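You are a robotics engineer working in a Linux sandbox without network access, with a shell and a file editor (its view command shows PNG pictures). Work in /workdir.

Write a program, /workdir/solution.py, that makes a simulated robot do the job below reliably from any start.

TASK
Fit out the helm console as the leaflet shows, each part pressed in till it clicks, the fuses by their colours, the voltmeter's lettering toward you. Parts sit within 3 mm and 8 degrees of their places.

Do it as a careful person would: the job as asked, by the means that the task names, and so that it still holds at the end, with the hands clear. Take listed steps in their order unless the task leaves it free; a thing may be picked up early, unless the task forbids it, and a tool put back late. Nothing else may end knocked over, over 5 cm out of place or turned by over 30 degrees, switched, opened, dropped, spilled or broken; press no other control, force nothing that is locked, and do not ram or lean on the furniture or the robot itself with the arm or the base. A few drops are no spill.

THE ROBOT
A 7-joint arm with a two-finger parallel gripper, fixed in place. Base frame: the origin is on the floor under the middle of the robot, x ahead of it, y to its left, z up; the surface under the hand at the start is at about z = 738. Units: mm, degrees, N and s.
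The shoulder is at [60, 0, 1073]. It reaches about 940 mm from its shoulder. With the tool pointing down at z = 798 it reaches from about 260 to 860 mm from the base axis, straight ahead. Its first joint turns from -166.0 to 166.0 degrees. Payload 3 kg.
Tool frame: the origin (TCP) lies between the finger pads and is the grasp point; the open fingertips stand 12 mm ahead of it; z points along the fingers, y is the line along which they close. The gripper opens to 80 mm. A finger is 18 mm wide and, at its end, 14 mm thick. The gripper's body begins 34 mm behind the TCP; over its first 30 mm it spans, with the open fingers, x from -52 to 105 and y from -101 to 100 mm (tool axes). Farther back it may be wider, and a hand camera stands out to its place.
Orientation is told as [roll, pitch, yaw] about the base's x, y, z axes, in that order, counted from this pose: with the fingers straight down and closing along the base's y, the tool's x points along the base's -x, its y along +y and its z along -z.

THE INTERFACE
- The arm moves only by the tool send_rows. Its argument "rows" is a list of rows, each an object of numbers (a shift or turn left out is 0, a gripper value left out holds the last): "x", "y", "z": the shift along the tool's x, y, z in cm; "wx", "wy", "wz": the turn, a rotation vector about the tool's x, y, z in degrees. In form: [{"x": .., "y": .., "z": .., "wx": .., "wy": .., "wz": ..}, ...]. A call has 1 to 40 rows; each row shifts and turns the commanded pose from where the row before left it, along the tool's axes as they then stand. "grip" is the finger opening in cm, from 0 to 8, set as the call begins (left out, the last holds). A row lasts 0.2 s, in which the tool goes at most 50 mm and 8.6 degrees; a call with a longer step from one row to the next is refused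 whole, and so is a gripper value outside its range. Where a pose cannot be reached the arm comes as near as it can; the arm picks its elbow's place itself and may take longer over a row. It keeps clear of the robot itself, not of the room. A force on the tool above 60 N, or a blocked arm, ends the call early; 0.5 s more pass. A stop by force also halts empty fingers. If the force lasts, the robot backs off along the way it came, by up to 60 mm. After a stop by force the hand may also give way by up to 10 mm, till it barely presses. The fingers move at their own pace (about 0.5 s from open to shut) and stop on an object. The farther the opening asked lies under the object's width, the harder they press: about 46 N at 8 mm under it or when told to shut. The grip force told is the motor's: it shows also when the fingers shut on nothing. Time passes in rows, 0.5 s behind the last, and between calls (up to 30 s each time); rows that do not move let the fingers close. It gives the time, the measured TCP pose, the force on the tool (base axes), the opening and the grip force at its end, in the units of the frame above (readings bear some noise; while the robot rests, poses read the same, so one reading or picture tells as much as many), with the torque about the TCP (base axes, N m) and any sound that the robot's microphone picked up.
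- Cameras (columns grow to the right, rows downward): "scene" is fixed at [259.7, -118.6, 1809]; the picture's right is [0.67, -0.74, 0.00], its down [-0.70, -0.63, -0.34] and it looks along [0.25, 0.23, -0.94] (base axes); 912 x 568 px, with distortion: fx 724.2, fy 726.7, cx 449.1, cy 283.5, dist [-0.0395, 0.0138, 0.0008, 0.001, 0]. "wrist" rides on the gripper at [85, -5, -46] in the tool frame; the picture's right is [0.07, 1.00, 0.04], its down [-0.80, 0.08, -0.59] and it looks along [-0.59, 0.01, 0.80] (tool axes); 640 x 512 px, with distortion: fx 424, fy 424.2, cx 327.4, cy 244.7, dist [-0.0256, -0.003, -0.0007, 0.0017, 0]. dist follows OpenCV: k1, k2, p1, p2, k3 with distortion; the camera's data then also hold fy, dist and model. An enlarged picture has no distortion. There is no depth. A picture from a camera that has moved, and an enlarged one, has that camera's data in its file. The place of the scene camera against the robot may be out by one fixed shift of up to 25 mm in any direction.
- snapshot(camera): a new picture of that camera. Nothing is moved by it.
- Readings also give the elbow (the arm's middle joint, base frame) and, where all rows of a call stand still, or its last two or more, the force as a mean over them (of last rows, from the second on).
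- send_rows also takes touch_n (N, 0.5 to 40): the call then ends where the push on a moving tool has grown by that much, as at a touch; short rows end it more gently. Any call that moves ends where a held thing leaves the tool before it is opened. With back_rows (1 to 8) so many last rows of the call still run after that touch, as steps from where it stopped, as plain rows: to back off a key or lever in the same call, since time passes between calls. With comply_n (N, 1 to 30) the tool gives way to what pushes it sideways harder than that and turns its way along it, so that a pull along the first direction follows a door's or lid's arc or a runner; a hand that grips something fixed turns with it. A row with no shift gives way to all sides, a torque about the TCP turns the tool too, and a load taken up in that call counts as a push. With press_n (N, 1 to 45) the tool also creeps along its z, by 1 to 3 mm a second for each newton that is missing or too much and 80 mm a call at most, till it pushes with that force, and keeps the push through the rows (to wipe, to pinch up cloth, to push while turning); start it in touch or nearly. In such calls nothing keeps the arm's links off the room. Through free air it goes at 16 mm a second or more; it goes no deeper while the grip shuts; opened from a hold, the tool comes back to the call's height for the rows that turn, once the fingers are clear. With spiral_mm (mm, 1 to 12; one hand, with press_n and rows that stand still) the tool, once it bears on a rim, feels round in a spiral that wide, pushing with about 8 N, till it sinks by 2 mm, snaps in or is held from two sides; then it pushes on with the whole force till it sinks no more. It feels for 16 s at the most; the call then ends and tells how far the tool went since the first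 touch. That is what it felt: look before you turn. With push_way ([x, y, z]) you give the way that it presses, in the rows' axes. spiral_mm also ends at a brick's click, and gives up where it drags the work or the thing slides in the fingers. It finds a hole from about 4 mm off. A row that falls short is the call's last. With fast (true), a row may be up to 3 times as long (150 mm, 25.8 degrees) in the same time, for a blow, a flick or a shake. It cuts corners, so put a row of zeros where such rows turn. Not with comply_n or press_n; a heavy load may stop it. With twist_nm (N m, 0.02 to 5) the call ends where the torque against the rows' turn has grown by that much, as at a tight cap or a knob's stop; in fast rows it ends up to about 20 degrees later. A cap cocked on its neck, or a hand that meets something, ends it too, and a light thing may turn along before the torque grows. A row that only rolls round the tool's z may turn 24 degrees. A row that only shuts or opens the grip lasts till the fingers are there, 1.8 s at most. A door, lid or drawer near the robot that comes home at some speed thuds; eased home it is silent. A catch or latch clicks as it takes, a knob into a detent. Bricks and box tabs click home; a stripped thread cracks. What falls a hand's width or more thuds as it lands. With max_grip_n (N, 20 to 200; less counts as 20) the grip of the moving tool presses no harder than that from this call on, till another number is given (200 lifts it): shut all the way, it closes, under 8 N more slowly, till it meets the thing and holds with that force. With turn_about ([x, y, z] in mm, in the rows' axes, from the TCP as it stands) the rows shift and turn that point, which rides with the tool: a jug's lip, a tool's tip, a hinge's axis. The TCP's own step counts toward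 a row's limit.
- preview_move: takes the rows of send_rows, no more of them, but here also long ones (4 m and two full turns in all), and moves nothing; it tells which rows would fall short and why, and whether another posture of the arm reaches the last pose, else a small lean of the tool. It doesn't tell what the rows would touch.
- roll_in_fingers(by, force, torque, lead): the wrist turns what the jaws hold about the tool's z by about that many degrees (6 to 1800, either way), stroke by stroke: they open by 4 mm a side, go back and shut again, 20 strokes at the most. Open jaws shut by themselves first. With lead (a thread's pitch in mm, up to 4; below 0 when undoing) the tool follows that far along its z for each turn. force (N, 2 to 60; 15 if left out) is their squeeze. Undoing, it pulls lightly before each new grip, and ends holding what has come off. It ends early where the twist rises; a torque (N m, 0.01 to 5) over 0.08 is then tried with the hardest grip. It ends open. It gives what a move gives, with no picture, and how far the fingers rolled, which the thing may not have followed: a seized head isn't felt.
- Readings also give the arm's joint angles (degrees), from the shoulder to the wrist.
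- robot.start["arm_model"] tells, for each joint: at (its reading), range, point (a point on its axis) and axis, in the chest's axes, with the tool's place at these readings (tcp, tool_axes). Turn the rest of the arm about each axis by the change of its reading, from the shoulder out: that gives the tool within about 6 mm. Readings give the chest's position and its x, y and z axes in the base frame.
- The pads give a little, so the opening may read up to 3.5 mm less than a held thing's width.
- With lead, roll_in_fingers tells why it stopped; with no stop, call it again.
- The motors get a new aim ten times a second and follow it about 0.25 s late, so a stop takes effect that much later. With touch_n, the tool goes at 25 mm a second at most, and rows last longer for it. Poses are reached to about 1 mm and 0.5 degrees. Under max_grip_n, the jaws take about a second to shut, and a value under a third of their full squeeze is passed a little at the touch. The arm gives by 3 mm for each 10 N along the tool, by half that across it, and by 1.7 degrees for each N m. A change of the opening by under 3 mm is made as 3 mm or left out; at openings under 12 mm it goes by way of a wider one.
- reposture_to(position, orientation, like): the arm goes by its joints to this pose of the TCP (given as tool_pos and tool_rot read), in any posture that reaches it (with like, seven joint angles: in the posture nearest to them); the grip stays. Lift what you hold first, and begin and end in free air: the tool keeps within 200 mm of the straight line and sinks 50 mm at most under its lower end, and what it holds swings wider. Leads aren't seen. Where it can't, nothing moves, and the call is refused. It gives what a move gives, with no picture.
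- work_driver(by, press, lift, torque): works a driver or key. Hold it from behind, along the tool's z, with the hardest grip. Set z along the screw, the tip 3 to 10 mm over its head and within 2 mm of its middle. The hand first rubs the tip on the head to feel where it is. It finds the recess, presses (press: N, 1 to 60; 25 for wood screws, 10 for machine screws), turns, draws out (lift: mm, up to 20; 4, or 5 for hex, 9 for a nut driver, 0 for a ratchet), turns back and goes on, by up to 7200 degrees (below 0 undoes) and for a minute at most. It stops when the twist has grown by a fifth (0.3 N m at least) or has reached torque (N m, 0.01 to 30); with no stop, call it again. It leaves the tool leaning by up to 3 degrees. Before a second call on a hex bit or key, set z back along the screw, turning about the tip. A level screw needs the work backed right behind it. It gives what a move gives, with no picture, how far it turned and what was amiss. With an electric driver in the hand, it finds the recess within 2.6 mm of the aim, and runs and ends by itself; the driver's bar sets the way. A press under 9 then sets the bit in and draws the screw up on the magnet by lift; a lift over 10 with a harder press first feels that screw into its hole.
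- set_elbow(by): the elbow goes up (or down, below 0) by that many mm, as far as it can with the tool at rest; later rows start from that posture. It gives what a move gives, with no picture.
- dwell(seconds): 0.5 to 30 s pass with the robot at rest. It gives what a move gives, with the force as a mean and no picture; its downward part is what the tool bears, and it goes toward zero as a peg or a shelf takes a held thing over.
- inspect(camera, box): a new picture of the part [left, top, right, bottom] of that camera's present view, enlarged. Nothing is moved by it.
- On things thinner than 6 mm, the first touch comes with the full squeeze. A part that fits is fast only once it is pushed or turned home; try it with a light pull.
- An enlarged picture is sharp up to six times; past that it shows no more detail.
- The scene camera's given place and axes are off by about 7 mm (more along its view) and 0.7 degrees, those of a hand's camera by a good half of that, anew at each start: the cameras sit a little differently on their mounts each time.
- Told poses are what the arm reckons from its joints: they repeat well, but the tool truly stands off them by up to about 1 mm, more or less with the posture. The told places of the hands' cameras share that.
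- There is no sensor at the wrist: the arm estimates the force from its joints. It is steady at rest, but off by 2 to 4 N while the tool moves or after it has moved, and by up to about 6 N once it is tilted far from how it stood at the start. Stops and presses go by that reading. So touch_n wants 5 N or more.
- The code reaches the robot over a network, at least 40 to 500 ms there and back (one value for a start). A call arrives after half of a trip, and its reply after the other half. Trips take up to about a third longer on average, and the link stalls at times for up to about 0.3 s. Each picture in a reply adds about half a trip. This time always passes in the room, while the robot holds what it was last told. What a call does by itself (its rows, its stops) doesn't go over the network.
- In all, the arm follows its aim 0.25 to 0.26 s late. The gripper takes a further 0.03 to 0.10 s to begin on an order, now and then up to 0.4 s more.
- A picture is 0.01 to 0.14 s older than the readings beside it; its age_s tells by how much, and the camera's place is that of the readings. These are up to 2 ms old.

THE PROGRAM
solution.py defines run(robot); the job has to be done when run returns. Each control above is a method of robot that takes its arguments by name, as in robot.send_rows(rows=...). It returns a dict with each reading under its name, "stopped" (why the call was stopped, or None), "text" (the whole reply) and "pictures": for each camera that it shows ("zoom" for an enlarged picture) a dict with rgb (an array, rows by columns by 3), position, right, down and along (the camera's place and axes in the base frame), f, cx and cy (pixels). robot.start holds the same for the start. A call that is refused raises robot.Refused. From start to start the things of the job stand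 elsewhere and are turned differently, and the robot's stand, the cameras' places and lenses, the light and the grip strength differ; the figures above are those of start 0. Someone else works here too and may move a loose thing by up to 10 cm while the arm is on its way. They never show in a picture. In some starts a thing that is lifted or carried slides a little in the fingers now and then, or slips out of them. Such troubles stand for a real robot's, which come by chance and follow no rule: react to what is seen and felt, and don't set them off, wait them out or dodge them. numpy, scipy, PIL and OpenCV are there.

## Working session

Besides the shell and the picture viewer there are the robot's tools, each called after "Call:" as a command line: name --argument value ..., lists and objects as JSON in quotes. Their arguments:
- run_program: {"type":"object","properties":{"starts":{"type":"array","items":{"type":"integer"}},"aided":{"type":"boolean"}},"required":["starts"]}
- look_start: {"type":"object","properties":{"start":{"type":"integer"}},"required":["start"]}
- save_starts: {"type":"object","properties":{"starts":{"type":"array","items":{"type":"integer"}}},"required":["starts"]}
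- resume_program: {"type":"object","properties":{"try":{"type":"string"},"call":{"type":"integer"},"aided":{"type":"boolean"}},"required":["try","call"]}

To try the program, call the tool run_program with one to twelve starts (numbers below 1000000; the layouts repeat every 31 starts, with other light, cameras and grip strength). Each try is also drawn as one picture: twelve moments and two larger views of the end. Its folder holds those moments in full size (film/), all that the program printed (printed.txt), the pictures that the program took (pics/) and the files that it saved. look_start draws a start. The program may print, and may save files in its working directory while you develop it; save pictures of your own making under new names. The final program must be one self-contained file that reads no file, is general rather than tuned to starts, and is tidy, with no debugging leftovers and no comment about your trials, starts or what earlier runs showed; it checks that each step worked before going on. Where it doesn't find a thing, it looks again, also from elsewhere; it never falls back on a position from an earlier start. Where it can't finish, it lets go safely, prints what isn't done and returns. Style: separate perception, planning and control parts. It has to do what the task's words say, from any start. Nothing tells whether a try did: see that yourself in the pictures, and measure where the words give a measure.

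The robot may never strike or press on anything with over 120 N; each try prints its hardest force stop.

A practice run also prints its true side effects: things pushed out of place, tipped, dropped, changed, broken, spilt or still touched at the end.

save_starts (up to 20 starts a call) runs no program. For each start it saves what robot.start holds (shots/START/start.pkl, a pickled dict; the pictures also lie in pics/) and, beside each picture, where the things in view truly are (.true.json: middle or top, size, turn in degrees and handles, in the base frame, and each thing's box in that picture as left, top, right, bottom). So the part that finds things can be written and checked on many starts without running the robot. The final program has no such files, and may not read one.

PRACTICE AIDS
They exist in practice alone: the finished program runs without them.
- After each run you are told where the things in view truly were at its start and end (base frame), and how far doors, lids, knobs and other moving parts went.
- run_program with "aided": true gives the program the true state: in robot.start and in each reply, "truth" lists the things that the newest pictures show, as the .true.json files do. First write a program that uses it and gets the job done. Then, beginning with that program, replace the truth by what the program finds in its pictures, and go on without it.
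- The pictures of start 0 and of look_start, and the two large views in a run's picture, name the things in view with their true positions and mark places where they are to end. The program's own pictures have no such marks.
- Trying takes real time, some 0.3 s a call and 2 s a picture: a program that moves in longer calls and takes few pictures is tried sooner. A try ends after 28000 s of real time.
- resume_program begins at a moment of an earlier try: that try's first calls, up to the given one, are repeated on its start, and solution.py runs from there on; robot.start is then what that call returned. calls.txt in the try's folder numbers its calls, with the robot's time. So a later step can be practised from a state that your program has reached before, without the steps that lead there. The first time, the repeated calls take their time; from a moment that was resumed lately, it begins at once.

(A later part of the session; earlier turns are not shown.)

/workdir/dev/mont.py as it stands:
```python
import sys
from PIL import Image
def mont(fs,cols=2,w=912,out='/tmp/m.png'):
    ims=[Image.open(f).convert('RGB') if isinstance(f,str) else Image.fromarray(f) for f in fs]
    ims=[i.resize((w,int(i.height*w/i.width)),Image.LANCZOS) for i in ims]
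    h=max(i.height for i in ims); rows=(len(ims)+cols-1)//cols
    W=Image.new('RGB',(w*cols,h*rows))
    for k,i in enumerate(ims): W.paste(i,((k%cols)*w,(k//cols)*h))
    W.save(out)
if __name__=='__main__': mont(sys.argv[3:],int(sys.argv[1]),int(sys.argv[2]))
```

```bash
cd /workdir && cat src/f_grasps.py; cat dev/trace.py; cat dev/lg dev/sm dev/rs dev/ck.py dev/fd.py dev/pic.py
```

```text
from e_planning import *  # BUILD-DROP


# ======================================================================================
# Planning: grasps, and carrying a part to its seat or to a better place
# ======================================================================================

LEANS = (0, 10, 20, 28, 34, 40, 45, 49, 52, 55, 58)
PICK_HOVER, PLACE_HOVER = 65, 60
CLEARING = 250      # how far a neighbour is taken away from a part that it hems in


@dataclass(eq=False)
class Grasp:
    tool: np.ndarray        # the tool's pose in the part's frame
    width: float
    cost: float
    on_table: bool          # the part is so thin that the fingertips have to feel for the table


@dataclass(eq=False)
class Stop:
    """One end of a carry: the part's pose there, and the posture from which the hand goes in."""
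    pose: np.ndarray
    posture: np.ndarray
    opening: float
    cost: float
    proud: float = 0.0      # how far above that pose the hand has to let go


@dataclass(eq=False)
class Carry:
    grasp: Grasp
    pick: Stop
    place: Stop
    to_seat: bool
    cost: float             # of this carry and of all that is left to do with the part

    @property
    def tool(self):
        return self.pick.pose @ self.grasp.tool


@dataclass(eq=False)
class Drag:
    """Drawing a part over the table, under the shut fingertips."""
    tool: np.ndarray        # with the fingertips on the part
    posture: np.ndarray
    way: np.ndarray
    cost: float = 30.0


def way_out(tool):
    """The direction from which the hand comes to a part: between the vertical and its own axis."""
    return unit(Z - tool[:3, 2])


def lean_of(tool):
    return angle_between(tool[:3, 2], -Z)


def lean_cost(lean):
    return abs(lean) / 50 + (lean / 55) ** 2


def held_face(kind, axis, solid):
    """The points of what the fingers hold, its width, and how low and high they may reach."""
    shape = kind.shape
    if solid is None:
        foot = shape.points[shape.points[:, 2] < shape.low[2] + 0.1]
        return foot * (1, 1, 0) + shape.middle * Z, np.ptp(shape.points[:, 2]), -np.inf, np.inf
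    face = shape.solids[solid]
    width, level = np.ptp(face[:, axis]), face[:, 2].mean()
    wider = [s[:, 2] for s in shape.solids if np.ptp(s[:, axis]) > width + 2]
    return (face, width, max((z.max() + 1 for z in wider if z.mean() < level), default=-np.inf),
            min((z.min() - 1 for z in wider if z.mean() > level), default=np.inf))


def grasps(kind, up, height, to_fit):
    """The ways to take a part whose origin lies at a height above its support, best first.

    up: the vertical in the part's frame; to_fit: whether its lower end has to stay free.
    """
    thin = np.ptp(kind.shape.points @ up) < 8
    spins = range(0, 180, 15) if not kind.spins and abs(up[2]) > 0.9 else [0]
    found = []
    for rank, (axis, solid) in enumerate(kind.holds):
        face, width, floor, ceiling = held_face(kind, axis, solid)
        if abs(up[axis]) > 0.2 or (to_fit and solid is None):
            continue
        floor = max(floor, kind.finger_floor) if to_fit else floor
        middle, closing = (face.min(0) + face.max(0)) / 2, np.eye(3)[axis]
        pads = np.array([(x, 0, z) for x in (-9, 9) for z in (-12, FINGERTIP)])
        for side, lean in itertools.product((1, -1), {*LEANS, *np.negative(LEANS)}):
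            along = apply(turn(closing, lean), unit(closing * up[axis] - up))
            axes = np.column_stack([np.cross(side * closing, along), side * closing, along])
            lowest = min(np.min(finger_points(round(width) + 8) @ axes.T @ up) - (0 if thin else 2),
                         np.min(HAND_POINTS @ axes.T @ up) - (1.1 if thin else 3.5))
            levels = pads @ axes[2]
            limits = [(up, -height - lowest), (Z, floor - levels.min()), (-Z, levels.max() - ceiling)]
            for aside in (0, -6, 6) if abs(lean) <= 20 and not to_fit else (0,):
                place = middle - 3 * along + aside * axes[:, 0]
                for normal, least in limits * 3:
                    slide = normal - closing * normal[axis]
                    place = place + slide * max(0, least - normal @ place) / max(slide @ slide, 0.1)
                outline = cv2.convexHull(((face - place) @ axes[:, ::2]).astype(np.float32))
                area = cv2.intersectConvexConvex(outline, PAD.astype(np.float32))[0]
                share = area / min(cv2.contourArea(outline), 200)
                if share > 0.17 and all(normal @ place > least - 0.1 for normal, least in limits):
                    cost = (lean_cost(lean) + 1.4 * max(0, np.log(0.8 / share)) + 0.1 * rank
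                            + abs(aside) / 8 + (solid is None) * (2 if thin else 0.5))
                    found += [Grasp(turn(Z, spin) @ pose_of(axes, place), width, cost, thin)
                              for spin in spins]
    return sorted(found, key=lambda grasp: grasp.cost)


class PartPlanner:
    """Plans the next move of one part: to its seat if it can be, else to a better place.

    shunned: tool poses in which taking a part has failed.
    """

    REGRASP_COST = 1.5

    def __init__(self, model, bench, thing, seat, shunned=()):
        self.bench, self.thing, self.seat, self.kind = bench, thing, seat, thing.kind
        self.obstacles = Obstacles.of(bench, thing)
        self.motion = Motion(model, self.obstacles)
        self.shunned, self.seated = shunned, {}

    def renewed(self):
        """The same planner, for the bench as it is known now."""
        return PartPlanner(self.motion.model, self.bench, self.thing, self.seat, self.shunned)

    def plan(self):
        """The cheapest carry, or a drag if the part cannot be taken where it lies; or None."""
        direct = self.straight_to_seat()
        carry = self.to_better_place(direct.cost if direct else np.inf) or direct
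        return carry if carry and carry.pick.cost < 6 else self.drag() or carry

    def _distrust(self, tool):
        return 3 * sum(np.all(np.less(apart(tool, other), (15, 20))) for other in self.shunned)

    def _grasps(self, to_fit):
        pose, holder = self.thing.pose, self.thing.holder
        support = holder.points[:, 2].max() if holder else self.bench.table_z
        return grasps(self.kind, pose[2, :3], pose[2, 3] - support, to_fit)

    def on_table(self, pose, grasp, margin=2.0):
        """The stop for taking the part from a pose on the table, or leaving it there; or None."""
        tool = pose @ grasp.tool
        hover = PICK_HOVER * way_out(tool)
        for spare, least in ((12, max(5, margin)), (7, margin)):
            gap = self.obstacles.swept_gap(tool, grasp.width + spare, hover, least)
            if gap >= least:
                found = self.motion.posture(tool, hover)
                return found and Stop(pose, found[0], grasp.width + spare,
                                      found[1] + max(0, 10 - gap) / 4 + self._distrust(tool))
        return None

    def at_seat(self, grasp):
        """The stop for fitting the part in a grasp, or None."""
        if grasp not in self.seated:
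            poses = [self.bench.console @ shift(self.seat.place) @ t for t in self.kind.twins()]
            stops = [self._seat_stop(pose, grasp) for pose in poses if lean_of(grasp.tool) < 65]
            self.seated[grasp] = min(filter(None, stops), key=lambda stop: stop.cost, default=None)
        return self.seated[grasp]

    def _seat_stop(self, pose, grasp):
        opening = grasp.width + 6
        for proud in np.linspace(0, 0.6 * self.kind.entry, 9):
            tool = shift(0, 0, proud) @ pose @ grasp.tool
            if all(self.obstacles.hand_gap(shift(0, 0, up) @ tool, opening) > margin
                   for up, margin in ((0, 0.6 if grasp.on_table else 1), (12, 2))):
                found = self.motion.posture(tool, (PLACE_HOVER - proud) * Z)
                cost = lean_cost(lean_of(tool)) + 0.5 * (proud > 0) + 2 * proud / self.kind.entry
                return found and Stop(pose, found[0], opening, found[1] + cost, proud)
        return None

    def to_press(self, joints):
        """The stop, with the tool's pose, for pressing the part home in its seat; or None."""
        kind, stops = self.kind, []
        width, height = 2 * kind.shape.high[1], kind.shape.high[2]
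        opening, level = (0, height) if kind.stands else (width + 22, 0.35 * height)
        for yaw in range(0, 360, 90 if kind.stands else 180):
            tool = self.thing.pose @ shift(0, 0, level + FINGERTIP) @ turn(Z, yaw) @ TOOL_DOWN
            if self.obstacles.hand_gap(tool, opening) > 2 and (
                    found := self.motion.posture(tool, PLACE_HOVER * Z)):
                cost = found[1] + np.abs(found[0] - joints).max() / 200
                stops.append(Stop(tool, found[0], opening, cost))
        return min(stops, key=lambda stop: stop.cost, default=None)

    def straight_to_seat(self):
        best, limit = None, np.inf
        for grasp in self._grasps(to_fit=True):
            pick = grasp.cost < limit and self.on_table(self.thing.pose, grasp)
            place = pick and grasp.cost + pick.cost < limit and self.at_seat(grasp)
            if place and grasp.cost + pick.cost + place.cost < limit:
                best = Carry(grasp, pick, place, True, grasp.cost + pick.cost + place.cost)
                limit = best.cost - 0.25
        return best

    def _layings(self, grasp, lyings):
        """The ways to lay the part on an open table from a grasp: (cost, pose, ways on)."""
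        for (rest, ways_on), twin in itertools.product(lyings, (0, 180)[:self.kind.spins or 2]):
            pose = rest @ turn(Z, twin)
            tool = pose @ grasp.tool
            if abs(tool[2, 1]) < 0.2 and Obstacles(0, []).hand_gap(tool, grasp.width + 8) > 0:
                cost = grasp.cost + lean_cost(lean_of(tool)) + self.REGRASP_COST + ways_on[0][0]
                yield cost, pose, ways_on

    def _lyings(self):
        """The ways in which the part may be left lying, each with its cheapest ways on from
        there: (cost, grasp) to fit it, or to turn it more nearly upright."""
        lyings = []
        for rest in sorted(self.kind.rests[not self.kind.stands:], key=lambda r: -r[2, 2]):
            fitting = filter(self.at_seat, grasps(self.kind, rest[2, :3], rest[2, 3], True))
            ways_on = [(g.cost + self.at_seat(g).cost, g) for g in itertools.islice(fitting, 8)]
            better = [lying for lying in lyings if lying[0][2, 2] > rest[2, 2] + 0.3]
            if better:
                ways_on += [(cost, g) for g in grasps(self.kind, rest[2, :3], rest[2, 3], False)
                            for cost, _, _ in self._layings(g, better)]
            if ways_on:
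                lyings.append((rest, sorted(ways_on, key=lambda way: way[0])[:6]))
        return lyings

    def _free_spots(self, away_from):
        """Places on the table with room around them and within easy reach: (cost, point)."""
        bench, spots, chosen = self.bench, [], []
        ends = np.array([self.thing.middle, apply(bench.console, self.seat.place)])
        for x, y in itertools.product(*(np.arange(low + 80, high - 80, 25)
                                        for low, high in zip(bench.room.low, bench.room.high))):
            spot = apply(bench.table, (x, y, 0))
            space = self.obstacles.gap(spot[None] + 2 * Z, cap=200) - self.kind.shape.radius
            reach = np.linalg.norm((spot - self.motion.model.shoulder)[:2])
            if (space > 15 and 330 < reach < 700
                    and all(np.linalg.norm(spot - point) > CLEARING for point in away_from)):
                detour = np.linalg.norm(ends - spot, axis=1).sum() - np.linalg.norm(np.diff(ends.T))
                spots.append((detour / 500 + max(0, 1 - space / 80) + ((reach - 500) / 300) ** 2, spot))
        for cost, spot in sorted(spots, key=lambda s: s[0]):
            if all(np.linalg.norm(spot - other) > 60 for _, other in chosen):
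                chosen.append((cost, spot))
        return chosen

    def to_better_place(self, limit=np.inf, away_from=()):
        """A carry that leaves the part where, and lying how, it is easier to fit; or None if
        none stays under a cost."""
        lyings, options = self._lyings() if limit > self.REGRASP_COST + 1 else [], []
        for grasp in self._grasps(to_fit=False):
            layings = [laying for laying in self._layings(grasp, lyings) if laying[0] < limit]
            if layings and (pick := self.on_table(self.thing.pose, grasp)):
                options += [(pick.cost + cost, grasp, pick, *laying) for cost, *laying in layings]
        options.sort(key=lambda option: option[0])
        spots = self._free_spots(away_from) if options else []
        trials = sorted(((option[0] + spot[0] + 0.2 * rank, option, spot)
                         for rank, option in enumerate(options) for spot in spots),
                        key=lambda trial: trial[0])
        best = None
        for count, (_, option, (spot_cost, spot)) in enumerate(trials[:200]):
            option_cost, grasp, pick, lying, ways_on = option
            for yaw in range(0, 360, 20):
                pose, cost = shift(spot) @ turn(Z, yaw) @ lying, option_cost + spot_cost
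                place = cost + 0.05 * count < limit and self.on_table(pose, grasp, margin=4)
                if place and cost + place.cost < limit:
                    cost += place.cost + min((toll - ways_on[0][0] + stop.cost for toll, g in ways_on
                                              if (stop := self.on_table(pose, g, margin=4))),
                                             default=np.inf)
                    if cost < limit:
                        best, limit = Carry(grasp, pick, place, False, cost), cost - 0.2
        return best

    def _touches(self):
        """Tool poses with the shut fingertips on top of the part, each with its hover posture."""
        points, touches = self.thing.points, []
        top = points[points[:, 2] > points[:, 2].max() - 1.5]
        top = np.append((top.min(0) + top.max(0))[:2] / 2, top[:, 2].max())
        manners = itertools.product((0, 15, -15, 30, -30, 45, -45), (0, 15, -15, 30, -30), (0, 5, -5))
        for effort, pitch, roll, aside in sorted(
                (lean_cost(np.hypot(p, 1.5 * r)) + abs(a) / 8, p, r, a) for p, r, a in manners):
            if sum(touch[0] < effort + 1.5 for touch in touches) > 8:
                break
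            for yaw in range(0, 360, 15):
                tool = self.bench.table @ turn(Z, yaw) @ turn(Y, pitch) @ turn(X, roll) @ TOOL_DOWN
                tips = apply(tool, rectangle(18, 28, FINGERTIP, (aside, 0)))
                tool = shift(top - tips[tips[:, 2] < tips[:, 2].min() + 1].mean(0)) @ tool
                hover = PICK_HOVER * way_out(tool)
                gap = self.obstacles.swept_gap(tool, 0, hover, 2)
                if gap >= 2 and (found := self.motion.posture(tool, hover)):
                    cost = effort + found[1] + max(0, 10 - gap) / 4 + self._distrust(tool)
                    touches.append((cost, tool, found[0]))
        return sorted(touches, key=lambda touch: touch[0])

    def _slides(self, length):
        """The clear shifts of the part over the table that have some length, roomiest first."""
        points = apply(self.thing.pose, box_skin(self.kind.shape, 6))
        needed = min(self.obstacles.gap(points) - 0.3, 3)
        ways = [(self.bench.table @ turn(Z, yaw))[:3, 0] for yaw in range(0, 360, 10)]
        ways = [length * way for way in ways if self.bench.room.holds(points + length * way, 15).all()
                and all(self.obstacles.gap(points + k * way) > needed for k in range(length, 0, -5))]
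        return sorted(ways, key=lambda way: -self.obstacles.gap(points + way, cap=200))

    def drag(self):
        """A drag that brings the part to where it can be taken, or None."""
        touches = [] if self.thing.holder else self._touches()
        options, best, limit = self._grasps(to_fit=False)[:60], None, np.inf
        for length in (30, 60, 100, 160, 240) if touches else ():
            for way in self._slides(length):
                cost, pose, taking = length / 60 + touches[0][0], shift(way) @ self.thing.pose, np.inf
                for grasp in options:
                    if grasp.cost + 0.3 < min(taking, limit - cost):
                        stop = self.on_table(pose, grasp, margin=8)
                        taking = min(taking, grasp.cost + stop.cost) if stop else taking
                for effort, tool, posture in touches:
                    if (length / 60 + taking + effort < limit
                            and self.obstacles.swept_gap(tool, 0, way, 2) >= 2
                            and self.motion.follow(posture, shift(way) @ tool) is not None):
                        best, limit = Drag(tool, posture, way), length / 60 + taking + effort - 0.3
        return best


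def next_move(model, bench, seat, shunned):
    """The next move towards filling a seat, with its planner; or None.

    If no part for the seat can be moved, a part of the kit that lies near it is cleared away.
    """
    parts = bench.parts_for(seat)
    planners = [PartPlanner(model, bench, part, seat, shunned) for part in parts]
    moves = [(move, planner) for planner in planners if (move := planner.plan())]
    if moves:
        return min(moves, key=lambda pair: pair[0].cost)
    pairs = [(np.linalg.norm(part.middle - other.middle), part, other)
             for part, other in itertools.product(parts, bench.loose) if other not in parts]
    for distance, part, other in sorted(pairs, key=lambda pair: pair[0]):
        its_seat = next((s for s in bench.seats if s.takes(other) and not s.part), None)
        if its_seat and distance < CLEARING - 20:
            planner = PartPlanner(model, bench, other, its_seat, shunned)
            if move := planner.to_better_place(away_from=[part.middle]) or planner.drag():
                return move, planner
    return None
import time as _time, pickle as _pickle
np.set_printoptions(suppress=True, precision=1, linewidth=170)
_LOG = open('log.txt', 'w')
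_STATE = {'pic': 0, 'call': 0}
def log(*a):
    print(f"[{_STATE['call']}]", *a, file=_LOG, flush=True)
class _Robot:
    def __init__(self, robot):
        self._r, self.start, self.Refused = robot, robot.start, robot.Refused
    def __getattr__(self, name):
        def call(**k):
            r = getattr(self._r, name)(**k)
            _STATE['call'] += 1
            if 'tool_pos' in r:
                extra = {a: b for a, b in r.items() if a not in self.start and a != 'truth' and 'mean' not in a and 'joints allow' not in a and 'stopped in' not in a and 'so far' not in a}
                log('   ', name[:4], {a: round(b, 2) for a, b in k.items() if a in ('touch_n', 'press_n', 'spiral_mm', 'grip', 'comply_n')} or '', np.array(r['tool_pos']), 'F', np.array(r['force']), 'gap', r['finger_gap'], (r['stopped'] or '').split(';')[0].replace('the force on the tool changed by as much as was asked', 'touch'), extra or '')
            return r
        return call
def _wrap(owner, name, after=None, before=None):
    f = owner[name] if isinstance(owner, dict) else getattr(owner, name)
    def g(*a, **k):
        if before: before(*a, **k)
        t = _time.process_time()
        r = f(*a, **k)
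        _STATE['dt'] = round(_time.process_time() - t, 1)
        if after: after(r, *a, **k)
        return r
    owner.__setitem__(name, g) if isinstance(owner, dict) else setattr(owner, name, g)
def _overlay(view, shape, poses, tag):
    im = view.rgb.copy()
    for pose, col in zip(poses, ((255, 0, 255), (0, 255, 0))):
        p = apply(pose, shape.edge_points(*shape.seen_edges(apply(inverse(pose), view.eye), 1500 if shape.radius > 100 else 400))[0])
        for u in view.project(p[view.shows(p)]): cv2.circle(im, (u * 8).round().astype(int), 9, col, -1, cv2.LINE_AA, 3)
    cv2.putText(im, f"{_STATE['call']} {tag}", (5, 28), 0, 1, (255, 255, 0), 2)
    cv2.imwrite(f"dbg_{_STATE['call']:04d}_{tag.split()[0]}.jpg", im[..., ::-1])
def _lean(T): return round(angle_between(T[:3, 2], -Z))
def _plan(r, p):
    log('PLAN', p.seat, apply(inverse(p.bench.console), p.thing.middle), 'up', p.thing.pose[2, :3], r and (('drag', _lean(r.tool), r.way) if isinstance(r, Drag) else (r.to_seat, 'w', round(r.grasp.width), 'lean', _lean(r.tool), _lean(r.place.pose @ r.grasp.tool), 'cost', np.array([r.grasp.cost, r.pick.cost, r.place.cost, r.cost]), 'proud', round(float(r.place.proud), 1))), _STATE['dt'], 's')
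_wrap(PartPlanner, 'plan', _plan)
def _inhand(r, view, shape, pose, tool, usual=0):
    _pickle.dump((_STATE['call'], _STATE['job'].arm.held.kind.name, pose, tool, _STATE['job'].arm.gap, usual, r), open('inhand.pk', 'ab'))
    log('INHAND', difference(np.eye(4), inverse(tool) @ r[0] @ inverse(pose) @ tool), 'origin', r[0][:3, 3] - pose[:3, 3], round(r[1], 2)); _overlay(view, shape, (pose, r[0]), 'hand %.2f' % r[1])
_wrap(globals(), 'fit_in_hand', _inhand)
_wrap(Fitter, 'sight_console', lambda r, f: log('CONSOLE', apply(r, f.arm.pose[:3, 3]) - f.arm.pose[:3, 3]))
_wrap(Bench, 'confirm', lambda r, b, t, e: log('CONFIRM', t.kind.name, r, difference(_STATE['p'], t.pose)), lambda b, t, e: _STATE.update(p=t.pose))
_wrap(Bench, 'add', lambda r, b, t: log('ADD', t.colour, t.kind and t.kind.name, apply(inverse(b.console), t.middle), round(t.score, 2), t.shape.high * 2 if not t.kind else t.pose[2, :3]))
for _n in ('take', 'set_down', 'insert', 'press', 'drag'):
    _wrap(Fitter, _n, lambda r, *a, n=_n: log('END', n, r), lambda *a, n=_n: log('BEGIN', n))
_wrap(Fitter, 'line_up', lambda r, f, p, g: log('HOME', r[1][:3, 3], p.seat, 'lean', _lean(r[1]), 'proud', round(float(r[0].proud), 1), 'entry', round(p.kind.entry, 1)))
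_wrap(PartPlanner, 'to_press', lambda r, p, j: r and log('HOME', r.pose[:3, 3], p.seat, 'press'))
_wrap(Job, 'fill', lambda r, j, s: log('SEAT', s, s.done))
_wrap(Scout, 'scan', None, lambda s, p, *a: log('SCAN', apply(inverse(s.bench.console), p), a))
_wrap(Setback, '__init__', lambda r, s, *a: log('SETBACK', *a))
import sys as _sys, types as _types
_home = Job.__module__
_sol = _sys.modules['sol'] = _types.ModuleType('sol')
for _k, _v in list(globals().items()):
    if isinstance(_v, type) and _v.__module__ == _home:
        _v.__module__ = 'sol'; setattr(_sol, _k, _v)
def checkpoint(job, *extra):
    robot, job.arm.robot, lens, reply = job.arm.robot, None, job.arm.lens, job.arm.reply
    job.arm.reply = None; lens.rgb = lens.smooth = None
    _pickle.dump((job, *extra), open(f"ck{_STATE['call']:04d}.pkl", 'wb'))
    job.arm.robot, job.arm.reply = robot, reply
_wrap(Job, 'attempt', None, lambda job, *a: (_STATE.update(job=job), checkpoint(job)))
def restore(robot, path):
    job, *extra = _pickle.load(open(path, 'rb'))
    _STATE.update(call=int(path[-8:-4]), job=job)
    job.arm.robot = _Robot(robot)
    if 'tool_pos' in robot.start: job.arm._read(robot.start)
    if not hasattr(job.arm, 'aim'): job.arm.aim = job.arm.pose
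    return job, *extra
_run = run
def run(robot):
    _run(_Robot(robot))
    log('cpu', _time.process_time())
#!/bin/bash
# lg run from to : log lines between call numbers
awk -v a=${2:-0} -v b=${3:-99999} '{n=substr($1,2,length($1)-2)+0; if(n>=a&&n<=b)print}' /workdir/runs/$1*/log.txt | sed 's/  */ /g; s/\[ /[/g; s/ \]/]/g; s/stopped in row/@/; s/array//g' | cut -c1-${W:-200}
#!/bin/bash
# sm run : setbacks and oddities
for d in /workdir/runs/$1*; do echo "== $(basename $d) $(grep -c 'SEAT.*True' $d/log.txt) $(tail -1 $d/log.txt|cut -c1-22) takes $(grep -c 'BEGIN take' $d/log.txt) drags $(grep -c 'BEGIN drag' $d/log.txt) press $(grep -c 'BEGIN press' $d/log.txt) scans $(grep -c SCAN $d/log.txt)"; awk '/PLAN/{p=$3" "$4} /SETBACK/{print "  "p": "$0} /INHAND/{ if($NF<0.3) print "  "p": "$0; else {s=$0; sub(/.*origin \[/,"",s); sub(/\].*/,"",s); split(s,v," "); if(v[1]^2+v[2]^2+v[3]^2>5) print "  "p": "$0}}' $d/log.txt | sed 's/  */ /g; s/SETBACK //' | cut -c1-110; done
#!/bin/bash
# rs run call : build a solution that resumes the job from a checkpoint
f=$(ls /workdir/runs/$1*/ck$(printf %04d $2).pkl)
cat > /tmp/exp.py <<EOT
def run(robot):
    job, *extra = restore(robot, '$f')
    job.work(); job.leave(); job.report()
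    log('cpu', _time.process_time())
EOT
cd /workdir; python3 dev/build.py abcdefgh dev/trace.py /tmp/exp.py
from load import *
import h_job, types
from h_job import *
sys.modules['sol']=h_job
def ck(run,call):
    return pickle.load(open(glob.glob(f'/workdir/runs/{run}*/ck{call:04d}.pkl')[0],'rb'))
lean=lambda T: round(angle_between(T[:3,2],-Z))
import sys,re,glob,numpy as np
num=lambda s:np.array([float(x) for x in s.split()])
pat=sys.argv[2] if len(sys.argv)>2 else ''
for f in sorted(glob.glob(f'/workdir/runs/{sys.argv[1]}*/log.txt')):
  home=None; out=[]
  for l in open(f):
    if 'HOME' in l: home=num(re.search(r'HOME \[(.*?)\]',l)[1]); out.append(f[-11:-8]+l.split()[0]+l.split(']')[-1].strip().replace('lean ','L').replace('proud ','p').replace('entry ','e')+': '); first=True
    elif 'END' in l or 'SETBACK' in l: home=None
    elif home is not None and 'send' in l:
        m=re.search(r'\[([^\[]*?)\] F \[(.*?)\]',l); p=num(m[1])-home; F=num(m[2]); t=re.search(r'row \d+: touch',l)
        if (first and not t) or p[2]>35: first=False; continue
        out[-1]+=('g' if 'grip' in l else 't' if t else '')+'%.1f/%.0f'%(p[2],F[2])+('(%.1f,%.1f|%.0f)'%(p[0],p[1],np.hypot(*F[:2])) if 'heard' in l else '')+(re.search(r"heard': '(.*?)'",l)[1] if 'heard' in l else '')+' '
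  for o in out:
    if re.search(pat,o): print(o)
import sys,glob,os
def pic(run,call):
    r=sorted(glob.glob(f'/workdir/runs/*{run}'))[-1]
    n=0
    for l in open(r+'/calls.txt'):
        w=l.split()
        if w[-1] in('snapshot','inspect'):
            n+=1
            if int(w[0])>=int(call): break
    fs=sorted((f for f in glob.glob(r+'/pics/*.png') if '/000_' not in f),key=lambda f:int(os.path.basename(f).split('_')[0]))
    return fs[n-1]
if __name__=='__main__':
    print(' '.join(pic(a.split(':')[0],c) for a in sys.argv[1:] for c in a.split(':')[1].split(',')))
```

```bash
cd /workdir && W=150 dev/lg 026_start165 55 140 | grep -v ADD | head -110
```

```text
[57] SCAN [334. 164. -39.2] (400, (0, 0))
[58] repo [713.1 308.5 1057.3] F [-0.8 0.4 -0.9] gap 80.0 
[62] SCAN [334. -120. -39.2] (400, (0, 0))
[63] repo [608.1 167.4 1058.9] F [-0.3 0.6 0.3] gap 80.0 
[64] PLAN green fuse [269.4 -71.7 -36.8] up [-1. -0. 0.] (False, 'w', 18, 'lean', 0, 0, 'cost', ([0. , 0. , 0. , 8.3]), 'proud', 0.0) 2.3 s
[64] BEGIN take
[65] send {'grip': 3.01} [608.7 166.6 1058.7] F [-1.3 -0.2 0.2] gap 30.6 
[66] repo [559.2 211.7 817.9] F [0.4 1.6 1.7] gap 30.6 
[68] CONFIRM fuse True [0.5 -1.7 0. 0. -0. 0.2]
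[69] send {'grip': 3.01} [559.3 211.6 818.] F [0.3 1.7 1.8] gap 30.6 
[70] send {'touch_n': 8} [559.7 209.7 781.4] F [0.2 0.7 0.5] gap 30.6 
[71] send {'touch_n': 7} [560. 210. 755.9] F [-0.9 0.1 0.8] gap 30.6 
[72] CONFIRM fuse True [-0.2 -0.3 0. 0. -0. 0.1]
[73] send {'touch_n': 6} [559.8 209.9 750.3] F [-0.7 0.7 0.8] gap 30.6 @ 10: touch 
[74] send {'grip': 0.0} [559.8 209.9 750.3] F [-0.6 0.8 0.] gap 17.9 
[75] INHAND [-0. 0.1 -0. -0. 0.1 0.] origin [-0.1 0. 0.1] 0.34
[76] send [559.7 209.9 760.3] F [-0.4 0.5 -1.7] gap 17.9 
[77] send [559.3 209.4 817.5] F [0.6 0.5 -0.3] gap 17.9 
[77] END take None
[77] BEGIN set_down
[78] repo [573.4 150.6 817.4] F [-0.5 1.7 0.3] gap 17.9 
[80] INHAND [0. -0. 0.1 -0. 0.1 0.] origin [0. -0.1 -0.1] 0.18
[81] send {'touch_n': 8} [574.2 150.4 762.1] F [1.1 1.5 0.6] gap 17.9 
[82] send {'touch_n': 6} [574.5 150.1 750.] F [-1.2 -0.7 1.6] gap 17.9 @ 11: touch 
[83] send {'grip': 3.01} [574.4 150.4 750.] F [0.1 0.7 1.] gap 29.8 
[84] send [574.3 150.9 815.1] F [0.6 0.3 -0.4] gap 29.8 
[84] END set_down None
[84] PLAN green fuse [323. -105. -37.] up [-1. 0. 0.] (True, 'w', 18, 'lean', 52, 35, 'cost', ([3.5, 0.4, 2.6, 6.4]), 'proud', 2.9) 0.9 s
[84] BEGIN take
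[85] send {'grip': 3.01} [574.4 150.9 814.8] F [0.7 0.3 -0.5] gap 29.8 
[86] repo [567.8 186. 814.8] F [0.1 -0.3 -1.4] gap 29.8 
[88] CONFIRM fuse True [-0.1 1.3 -0. 0. 0. -0.5]
[89] send {'grip': 3.01} [567.7 185.8 814.7] F [0. -0.2 -1.3] gap 29.8 
[90] send {'touch_n': 8} [570.9 170. 781.1] F [0.2 0.6 0.6] gap 29.8 
[91] send {'touch_n': 7} [572.5 158.9 758.5] F [0. 1.4 0.3] gap 29.8 
[92] CONFIRM fuse True [0.1 0.2 -0. 0. 0. -0.2]
[93] send {'touch_n': 6} [572.4 159.6 752.6] F [0.2 0.8 0.7] gap 29.8 @ 10: touch 
[94] send {'grip': 0.0} [572.4 159.7 752.6] F [0.2 0.3 0.4] gap 17.9 
[95] INHAND [-0.1 -0.4 -0.3 0.1 -0.5 0.] origin [0.4 0.5 -0.] 0.78
[96] send [572.6 159.5 761.9] F [0.2 0.4 -0.8] gap 17.9 
[97] send [567.7 187.5 813.4] F [-1. -0.3 -1.6] gap 17.9 
[97] END take None
[97] BEGIN insert
[98] repo [459.8 484.6 955.3] F [0.3 -1.1 0.1] gap 17.9 
[99] repo [459.9 485.2 864.7] F [-1. 0.9 0.8] gap 17.9 
[100] CONSOLE [1.8 -1.2 -1.1]
[101] INHAND [-0. 0.3 -0. -0.1 -0. 0.] origin [-0.3 -0.3 0.] 0.62
[101] HOME [461.5 483.4 804.1] green fuse lean 35 proud 2.9 entry 6.4
[102] send {'touch_n': 9} [461. 483.5 818.6] F [0.1 0.8 0.3] gap 17.9 
[103] send {'touch_n': 7} [461.2 483.7 810.4] F [0.1 0.2 0.] gap 17.9 @ 9: touch 
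[104] send [461.2 483.6 810.3] F [-0.1 0.7 6.] gap 17.9 
[105] send [461.2 483.7 810.4] F [-0.3 0.8 12.4] gap 17.9 
[106] send [461.2 483.6 810.3] F [0.3 1.5 18.1] gap 17.9 
[107] send [461.2 483.6 809.4] F [0.9 1.9 22.8] gap 18.1 
[108] send [461.3 483.4 808.8] F [1.7 0.8 27.9] gap 17.9 
[109] send [461.4 483.3 808.5] F [-0.1 -0.7 34.7] gap 17.9 
[110] send [461.5 482.4 804.] F [1.5 0.8 34.9] gap 18.1 
[111] send [461.5 483.5 804.] F [0.4 -0.4 4.3] gap 17.9 
[112] send {'grip': 2.41} [461.6 483.8 803.9] F [0. -0.3 4.1] gap 23.8 
[113] send [475.3 470.9 864.8] F [-0.8 2.4 -1.4] gap 23.9 
[113] END insert None
[113] BEGIN press
[113] HOME [450.8 493.1 807.9] green fuse press
[114] send {'grip': 4.07} [475.1 471.1 864.8] F [-0.8 2.3 -1.5] gap 40.9 
[115] repo [450.8 492.8 868.3] F [1.4 1. -0.2] gap 40.9 
[116] CONSOLE [0.8 -0.2 -0.4]
[117] send {'touch_n': 8} [450.7 492.8 814.] F [-1.4 0.8 2.1] gap 40.9 
[118] send {'grip': 0.0} [450.7 492.8 814.] F [-1.3 0.7 2.2] gap 0.0 
[119] send {'grip': 0.0} [450.7 492.8 814.] F [-1.3 0.6 2.1] gap 0.0 
[120] send {'touch_n': 7} [451.1 492.7 805.7] F [-0.9 0.4 0.8] gap 0.0 
[121] send [450.6 492.5 803.] F [0.1 0.5 1.2] gap 0.0 
[122] send [451.9 493. 803.3] F [-0.4 0.5 1.2] gap 0.0 
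[123] send {'grip': 4.07} [451.9 492.9 803.2] F [-0.5 0.6 1.3] gap 41.0 
[124] send [451.2 492.1 868.] F [0.9 0.9 -0.2] gap 41.0 
[124] END press None
[124] BEGIN press
[124] HOME [450.8 493.1 807.9] green fuse press
[125] send {'grip': 4.07} [451.4 492.3 868.2] F [1.3 0.9 0.3] gap 41.0 
[126] repo [450.7 493.3 868.2] F [1.6 0.4 -0.1] gap 41.0 
[127] CONSOLE [0.7 -0.2 -0.3]
[128] send {'touch_n': 8} [450.5 493.4 814.1] F [0.7 0.2 2.] gap 41.0 
[129] send {'grip': 0.0} [450.4 493.4 814.] F [0.8 0.3 2.] gap 0.0 
[130] send {'grip': 0.0} [450.4 493.3 814.] F [0.8 0.2 2.] gap 0.0 
[131] send {'touch_n': 7} [451.2 493.7 805.9] F [0.9 -0.3 1.8] gap 0.0 
[132] send [450.2 493. 802.7] F [0.3 0. 0.9] gap 0.0 
[133] send [451. 493.7 802.9] F [-0.4 -0.5 0.4] gap 0.0 
[134] send {'grip': 4.07} [450.9 493.7 802.8] F [0.1 -0.2 0.6] gap 41.0 
[135] send [451. 492.8 866.9] F [-0.6 0. 0.6] gap 41.0 
[135] END press None
[135] SETBACK it did not click
[135] SCAN [-3.9 60.8 14.6] ()
[136] repo [500.5 504.5 958.8] F [0.2 -0.1 -0.7] gap 41.0 
[137] SCAN [-542. -120. -39.2] (400, (-60, 60))
[138] repo [-41.6 680.9 1067.1] F [-0.2 0.5 -0.4] gap 41.0 
[139] SCAN [-542. 164. -39.2] (400, (-60, 60))
[139] SCAN [-250. 164. -39.2] (400, (-60, 60))
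[140] repo [322. 671. 1064.2] F [0.8 -0.2 -1.4] gap 41.0 
```

```bash
cd /workdir && d=runs/026_start165; python3 dev/mont.py 3 640 $d/dbg_0075_hand.jpg $d/dbg_0095_hand.jpg $d/dbg_0101_hand.jpg $(python3 dev/pic.py 026_start165:100,116,137); ls runs | tail -15; cat $d/printed.txt
```

```text
025_start160
025_start161
025_start162
026_start163
026_start164
026_start165
026_start166
026_start167
026_start168
026_start169
026_start170
026_start171
026_start172
026_start173
026_start174
green fuse: it did not click
red fuse: it did not click
red fuse: the part has moved
yellow fuse: it did not click
blue fuse: the part does not enter its seat
Not fitted: green fuse, yellow fuse, red fuse, clear cover, black relay, black relay, red switch grip, black voltmeter, red boot, black boot, black rocker, black rocker, black rocker, red rocker, black outlet
```

View /tmp/m.png

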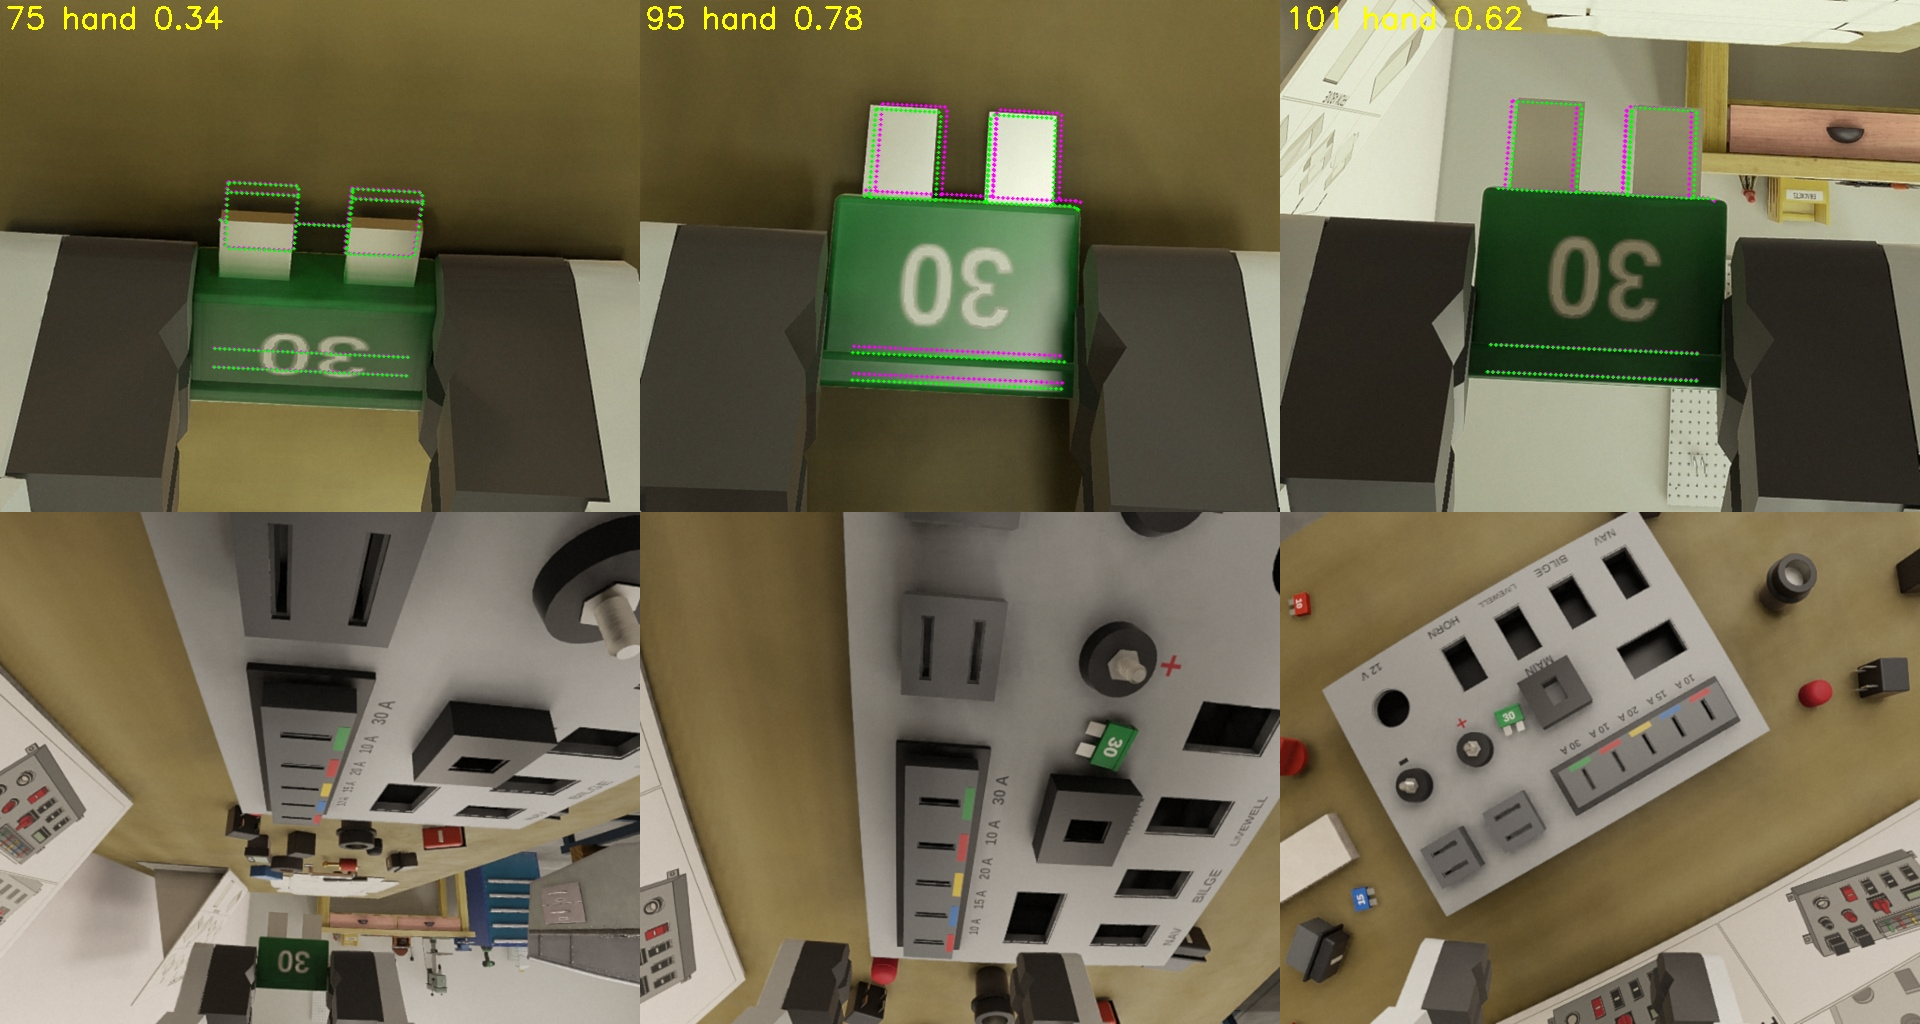

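```bash
cd /workdir && python3 dev/fd.py 026_start16 'fuse' | cut -c1-210 | head -48; grep -h CONSOLE runs/026_start165/log.txt | head -20
```

```text
163[102]green fuse L35 p3.1 e6.8: t5.1/2 5.1/6 4.7/11 3.6/14 2.8/18 1.9/3 g2.1/1 
163[111]green fuse press: 4.9/1 g5.2/1 g5.2/1 t5.2/2 5.2/7 5.2/12 4.5/13(-0.2,-0.1|2)snap 3.4/0 g4.0/-0 
163[161]red fuse L36 p2.6 e6.8: 5.3/8 4.3/18 2.2/29 1.8/12 g1.8/2 
163[168]red fuse press: 4.9/1 g5.3/1 g5.3/1 t5.3/1 5.3/8 5.3/13 5.2/18 5.2/22 5.2/26 2.6/27(-0.5,0.2|3)snap 2.6/4 g1.8/1 
163[221]yellow fuse L35 p3.1 e6.8: t5.5/4 5.7/9 4.3/12 3.8/16 2.3/17 2.3/4 g2.3/3 
163[230]yellow fuse press: 5.1/2 g5.3/2 g5.3/2 t5.3/2 5.3/8 4.6/12 3.7/15(0.1,0.2|1)snap 3.7/4 g3.3/2 
163[280]blue fuse L36 p2.6 e6.8: t5.9/4 5.6/9 5.0/14 4.6/19 3.5/23 2.7/27 2.7/3 g2.6/2 
163[290]blue fuse press: 5.6/2 g5.7/2 g5.7/2 t5.7/3 5.7/8 5.7/13 5.7/16 5.7/19 5.7/22 5.7/25 2.5/23(-0.2,-0.2|4)snap 2.5/2 g2.8/1 
163[345]red fuse L36 p3.1 e6.8: 5.3/7 4.6/16 3.6/21 2.4/29 2.5/10 g2.4/2 
163[353]red fuse press: 5.3/0 g5.3/0 g5.3/0 t5.3/1 5.3/7 5.3/13 5.1/20 4.9/25 2.2/26(-1.2,-0.6|2)snap 2.2/3 g1.6/0 
164[99]green fuse L53 p3.6 e6.9: t7.0/2 6.9/6 6.6/11 6.4/15 6.4/18 6.4/20 4.2/18 4.1/25 4.1/30 4.0/34 2.5/-2(-0.2,-0.2|1)snap g4.3/1 
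164[151]red fuse L36 p2.6 e6.9: t5.4/-1 5.3/4 5.3/8 4.3/10 4.3/15 4.2/21 4.0/28 2.7/39 2.7/-0 g2.8/-0 
164[163]red fuse press: 5.2/1 g5.3/1 g5.3/1 t5.3/1 5.3/7 5.3/12 5.3/16 5.2/20 5.2/23 2.8/22(0.1,-0.2|4)snap 2.8/-0 g3.0/0 
164[223]yellow fuse L58 p2.6 e6.9: t6.3/2 6.3/7 6.3/12 6.2/16 5.1/16 5.1/21 5.1/26 5.0/30 4.8/34 1.7/29(-0.1,-0.3|11)snap 1.7/2 g1.7/2 
164[275]blue fuse L35 p2.6 e6.9: t5.2/-2 5.2/3 5.2/7 4.1/8 4.1/13 4.0/18 3.9/21 3.8/26 1.4/24 1.5/-1 g1.6/-1 
164[288]blue fuse press: 4.8/1 g5.0/1 g5.0/1 t5.0/1 5.0/6 5.0/12 5.0/16 4.9/21 3.6/22(0.2,0.1|2)snap 3.6/1 g3.7/1 
164[320]red fuse L53 p2.6 e6.9: t6.3/1 6.3/4 6.3/9 5.9/13 5.8/16 4.4/16 4.3/23 2.3/22 1.9/1(-0.6,-0.2|2)snap g1.9/1 
165[101]green fuse L35 p2.9 e6.4: t6.3/0 6.2/6 6.3/12 6.2/18 5.3/23 4.7/28 4.4/35 -0.1/35 -0.1/4 g-0.2/4 
165[113]green fuse press: 6.1/2 g6.1/2 g6.1/2 -2.2/1 -4.9/1 -4.6/1 g-4.7/1 
165[124]green fuse press: 6.2/2 g6.1/2 g6.1/2 -2.0/2 -5.2/1 -5.0/0 g-5.1/1 
165[244]red fuse L35 p2.9 e6.4: t6.7/2 6.4/8 6.2/14 6.1/20 5.1/24 4.8/29 0.7/3 0.8/0 g0.6/-1 
165[255]red fuse press: 5.6/2 g5.6/1 g5.6/1 -1.4/2 -1.5/6 -1.5/11 -1.6/15 -1.6/20 -1.7/24 -1.7/29 -1.7/33 -1.8/37 -1.8/40 -1.8/44 -1.9/48 -1.9/51 -1.6/3 g-2.4/0 
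165[277]red fuse press: 5.0/1 g5.2/1 g5.2/1 -1.2/2 -1.5/6 -1.6/11 -1.6/17 -1.7/22 -1.7/27 -1.9/32 -1.9/38 -1.9/43 -1.9/48 -2.0/54 -2.0/59 -1.4/5 g-1.0/1 
165[558]red fuse L35 p2.9 e6.4: t6.8/0 7.0/4 6.9/10 6.8/13 6.7/17 6.7/20 5.7/23 5.4/27 5.2/34 1.0/31 1.0/1 g1.0/0 
165[572]red fuse press: 5.1/1 g12.3/13 g12.3/14 t12.7/3 12.7/6 12.5/9 12.1/12 11.5/15 11.1/20 7.9/23 5.6/29(-4.6,-5.5|15)snap 5.9/1 g5.8/0 
165[609]yellow fuse L50 p0.0 e6.4: t5.8/0 5.7/5 5.5/9 5.4/14 4.7/17 3.9/20 3.1/21 0.1/20 -3.8/19 -2.9/3 g-2.8/-0 
165[622]yellow fuse press: 6.3/1 g5.9/1 g5.9/1 -1.3/2 -1.4/6 -1.4/10 -1.5/13 -1.5/16 -1.6/21 -1.6/26 -1.7/30 -1.7/34 -1.7/38 -1.8/41 -1.8/44 -1.8/47 -1.8/51 -1.8/51 -1.3/2 g-2.3/-0 
165[647]yellow fuse press: 5.4/1 g5.4/1 g5.4/1 -2.1/0 -2.1/5 -2.1/9 -2.2/14 -2.2/19 -2.3/23 -2.3/26 -2.3/30 -2.3/33 -2.4/37 -2.4/41 -2.4/46 -2.4/51 -2.4/54 -2.4/56 -2.1/1 g-1.9/-1 
165[779]blue fuse L34 p2.9 e6.4: t6.8/0 6.8/6 6.7/9 6.7/13 6.6/19 5.9/22 5.7/28 5.7/34 5.5/40 5.4/44 5.6/3 
165[795]blue fuse L33 p2.9 e6.4: t6.5/0 6.5/6 6.5/10 6.5/13 6.5/17 6.4/22 6.4/26 6.2/30 6.0/34 5.9/39 5.8/42 5.8/42 7.2/-1 
165[813]blue fuse L32 p2.9 e6.4: t6.9/-0 6.8/5 6.7/11 6.7/17 6.7/21 6.6/26 6.6/30 6.6/36 6.6/42 6.5/44 6.9/2 
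165[851]blue fuse L36 p2.9 e6.4: t5.0/1 5.0/4 5.0/8 4.7/9 4.6/13 4.5/16 4.5/17 4.5/19 4.4/21 4.4/23 4.3/25 4.3/27 4.2/29 4.2/32 4.2/36 4.1/36 4.0/38 4.0/42 4.0/42 4.4/1 g4.8/0 
165[874]blue fuse press: 5.5/1 g5.5/1 g5.5/1 t5.5/2 5.5/7 5.5/12 4.3/15 1.5/15(0.5,-1.0|3)snap 1.4/2 g1.4/0 
166[103]green fuse L36 p2.9 e6.5: t6.0/1 6.0/5 5.6/7 5.6/10 4.3/12 4.2/16 4.1/20 4.1/24 2.7/38 2.7/2 g3.0/2 
166[116]green fuse press: 5.3/2 g5.2/2 g5.2/2 t5.2/3 5.2/8 5.2/13 5.1/18 5.1/23 5.0/28 5.0/30 4.8/33 3.0/30(-0.1,0.0|2)snap 3.0/3 g2.0/2 
166[171]red fuse L35 p2.4 e6.5: t5.7/2 5.8/6 5.7/10 5.7/14 4.2/15 4.1/20 4.1/23 4.0/26 4.0/29 3.9/30 1.7/28 1.7/2(-1.0,0.2|3)snap g2.6/0 
166[220]yellow fuse L47 p2.4 e6.5: t5.9/2 5.9/6 5.8/8 5.8/10 5.8/12 5.7/15 3.9/13 3.5/20 3.5/25 3.4/29 1.9/29 0.6/-1(0.1,0.1|3)snap g2.4/2 
166[273]blue fuse L35 p2.9 e6.5: t6.2/-0 6.1/4 6.1/10 5.5/14 5.4/18 3.0/18 2.4/1 g3.6/0 
166[283]blue fuse press: 4.8/1 g4.9/0 g4.9/0 t4.9/0 4.9/6 4.9/11 4.8/16 4.8/20 4.8/25 4.7/30 4.7/34 4.6/38 3.3/38(0.6,0.8|2)snap 3.3/0 g4.3/0 
166[339]red fuse L38 p2.4 e6.5: t6.1/2 6.0/6 5.4/8 5.4/11 4.9/13 4.7/18 2.9/17 0.2/17(-0.9,-0.3|3)snap 0.2/3 g-0.1/1 
167[98]green fuse L53 p2.5 e6.7: t5.4/2 5.4/6 5.4/9 5.4/11 4.8/11 4.7/16 4.6/18 2.3/13(0.0,0.2|1)snap 1.2/-1 g2.1/1 
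167[146]red fuse L36 p2.5 e6.7: t5.4/2 5.3/6 5.3/9 4.7/12 3.6/13 2.8/17 2.8/2 g2.8/2 
167[156]red fuse press: 5.1/1 g5.3/1 g5.3/1 t5.3/2 5.3/7 5.3/12 5.3/17 5.2/22 2.6/21(-0.1,-0.2|4)snap 2.6/2 g2.6/1 
167[188]yellow fuse L60 p2.5 e6.7: t5.8/-2 5.8/4 5.8/9 5.2/13 5.1/18 2.6/16 0.8/-6(-0.6,-0.2|3)snap g0.8/-0 
167[234]blue fuse L35 p2.5 e6.7: t5.3/2 5.3/6 5.3/9 5.2/12 5.2/14 3.5/13 2.6/19 2.6/2 g2.7/2 
167[245]blue fuse press: 5.8/0 g5.9/0 g5.9/0 t5.9/1 5.9/6 5.9/11 5.8/15 5.8/20 5.8/25 3.6/25(-0.3,0.4|2)snap 3.6/0 g3.5/0 
167[299]red fuse L38 p2.5 e6.7: t6.4/2 6.6/8 6.2/9 5.8/14 5.5/16 5.0/20 4.9/22 4.9/24 3.1/23 3.1/28 3.0/31 3.0/35 3.0/36 2.9/39 2.1/40 2.1/0 g2.1/-0 
167[318]red fuse press: 5.1/0 g5.3/1 g5.3/1 t5.3/2 5.3/6 5.3/12 5.2/15 5.2/19 5.2/22 3.9/24(0.1,0.0|3)snap 3.9/4 g3.6/1 
[100] CONSOLE [ 1.8 -1.2 -1.1]
[116] CONSOLE [ 0.8 -0.2 -0.4]
[127] CONSOLE [ 0.7 -0.2 -0.3]
[243] CONSOLE [ 1.7 -1.  -1.4]
[258] CONSOLE [ 1.1 -0.4 -0.3]
[280] CONSOLE [ 1.  -0.2 -0.2]
[557] CONSOLE [ 1.8 -1.2 -1.3]
[575] CONSOLE [ 0.8 -0.4 -0.1]
[605] CONSOLE [-2.3  1.4 -1.5]
[608] CONSOLE [0. 0. 0.]
[626] CONSOLE [-1.   0.3 -0.6]
[650] CONSOLE [-0.7  0.2 -0.5]
[778] CONSOLE [ 1.9 -1.4 -1.1]
[794] CONSOLE [ 1.7 -1.2 -1. ]
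[812] CONSOLE [ 1.8 -1.2 -1.1]
[850] CONSOLE [ 1.7 -1.3 -1.1]
[877] CONSOLE [ 0.8 -0.3 -0.2]
```

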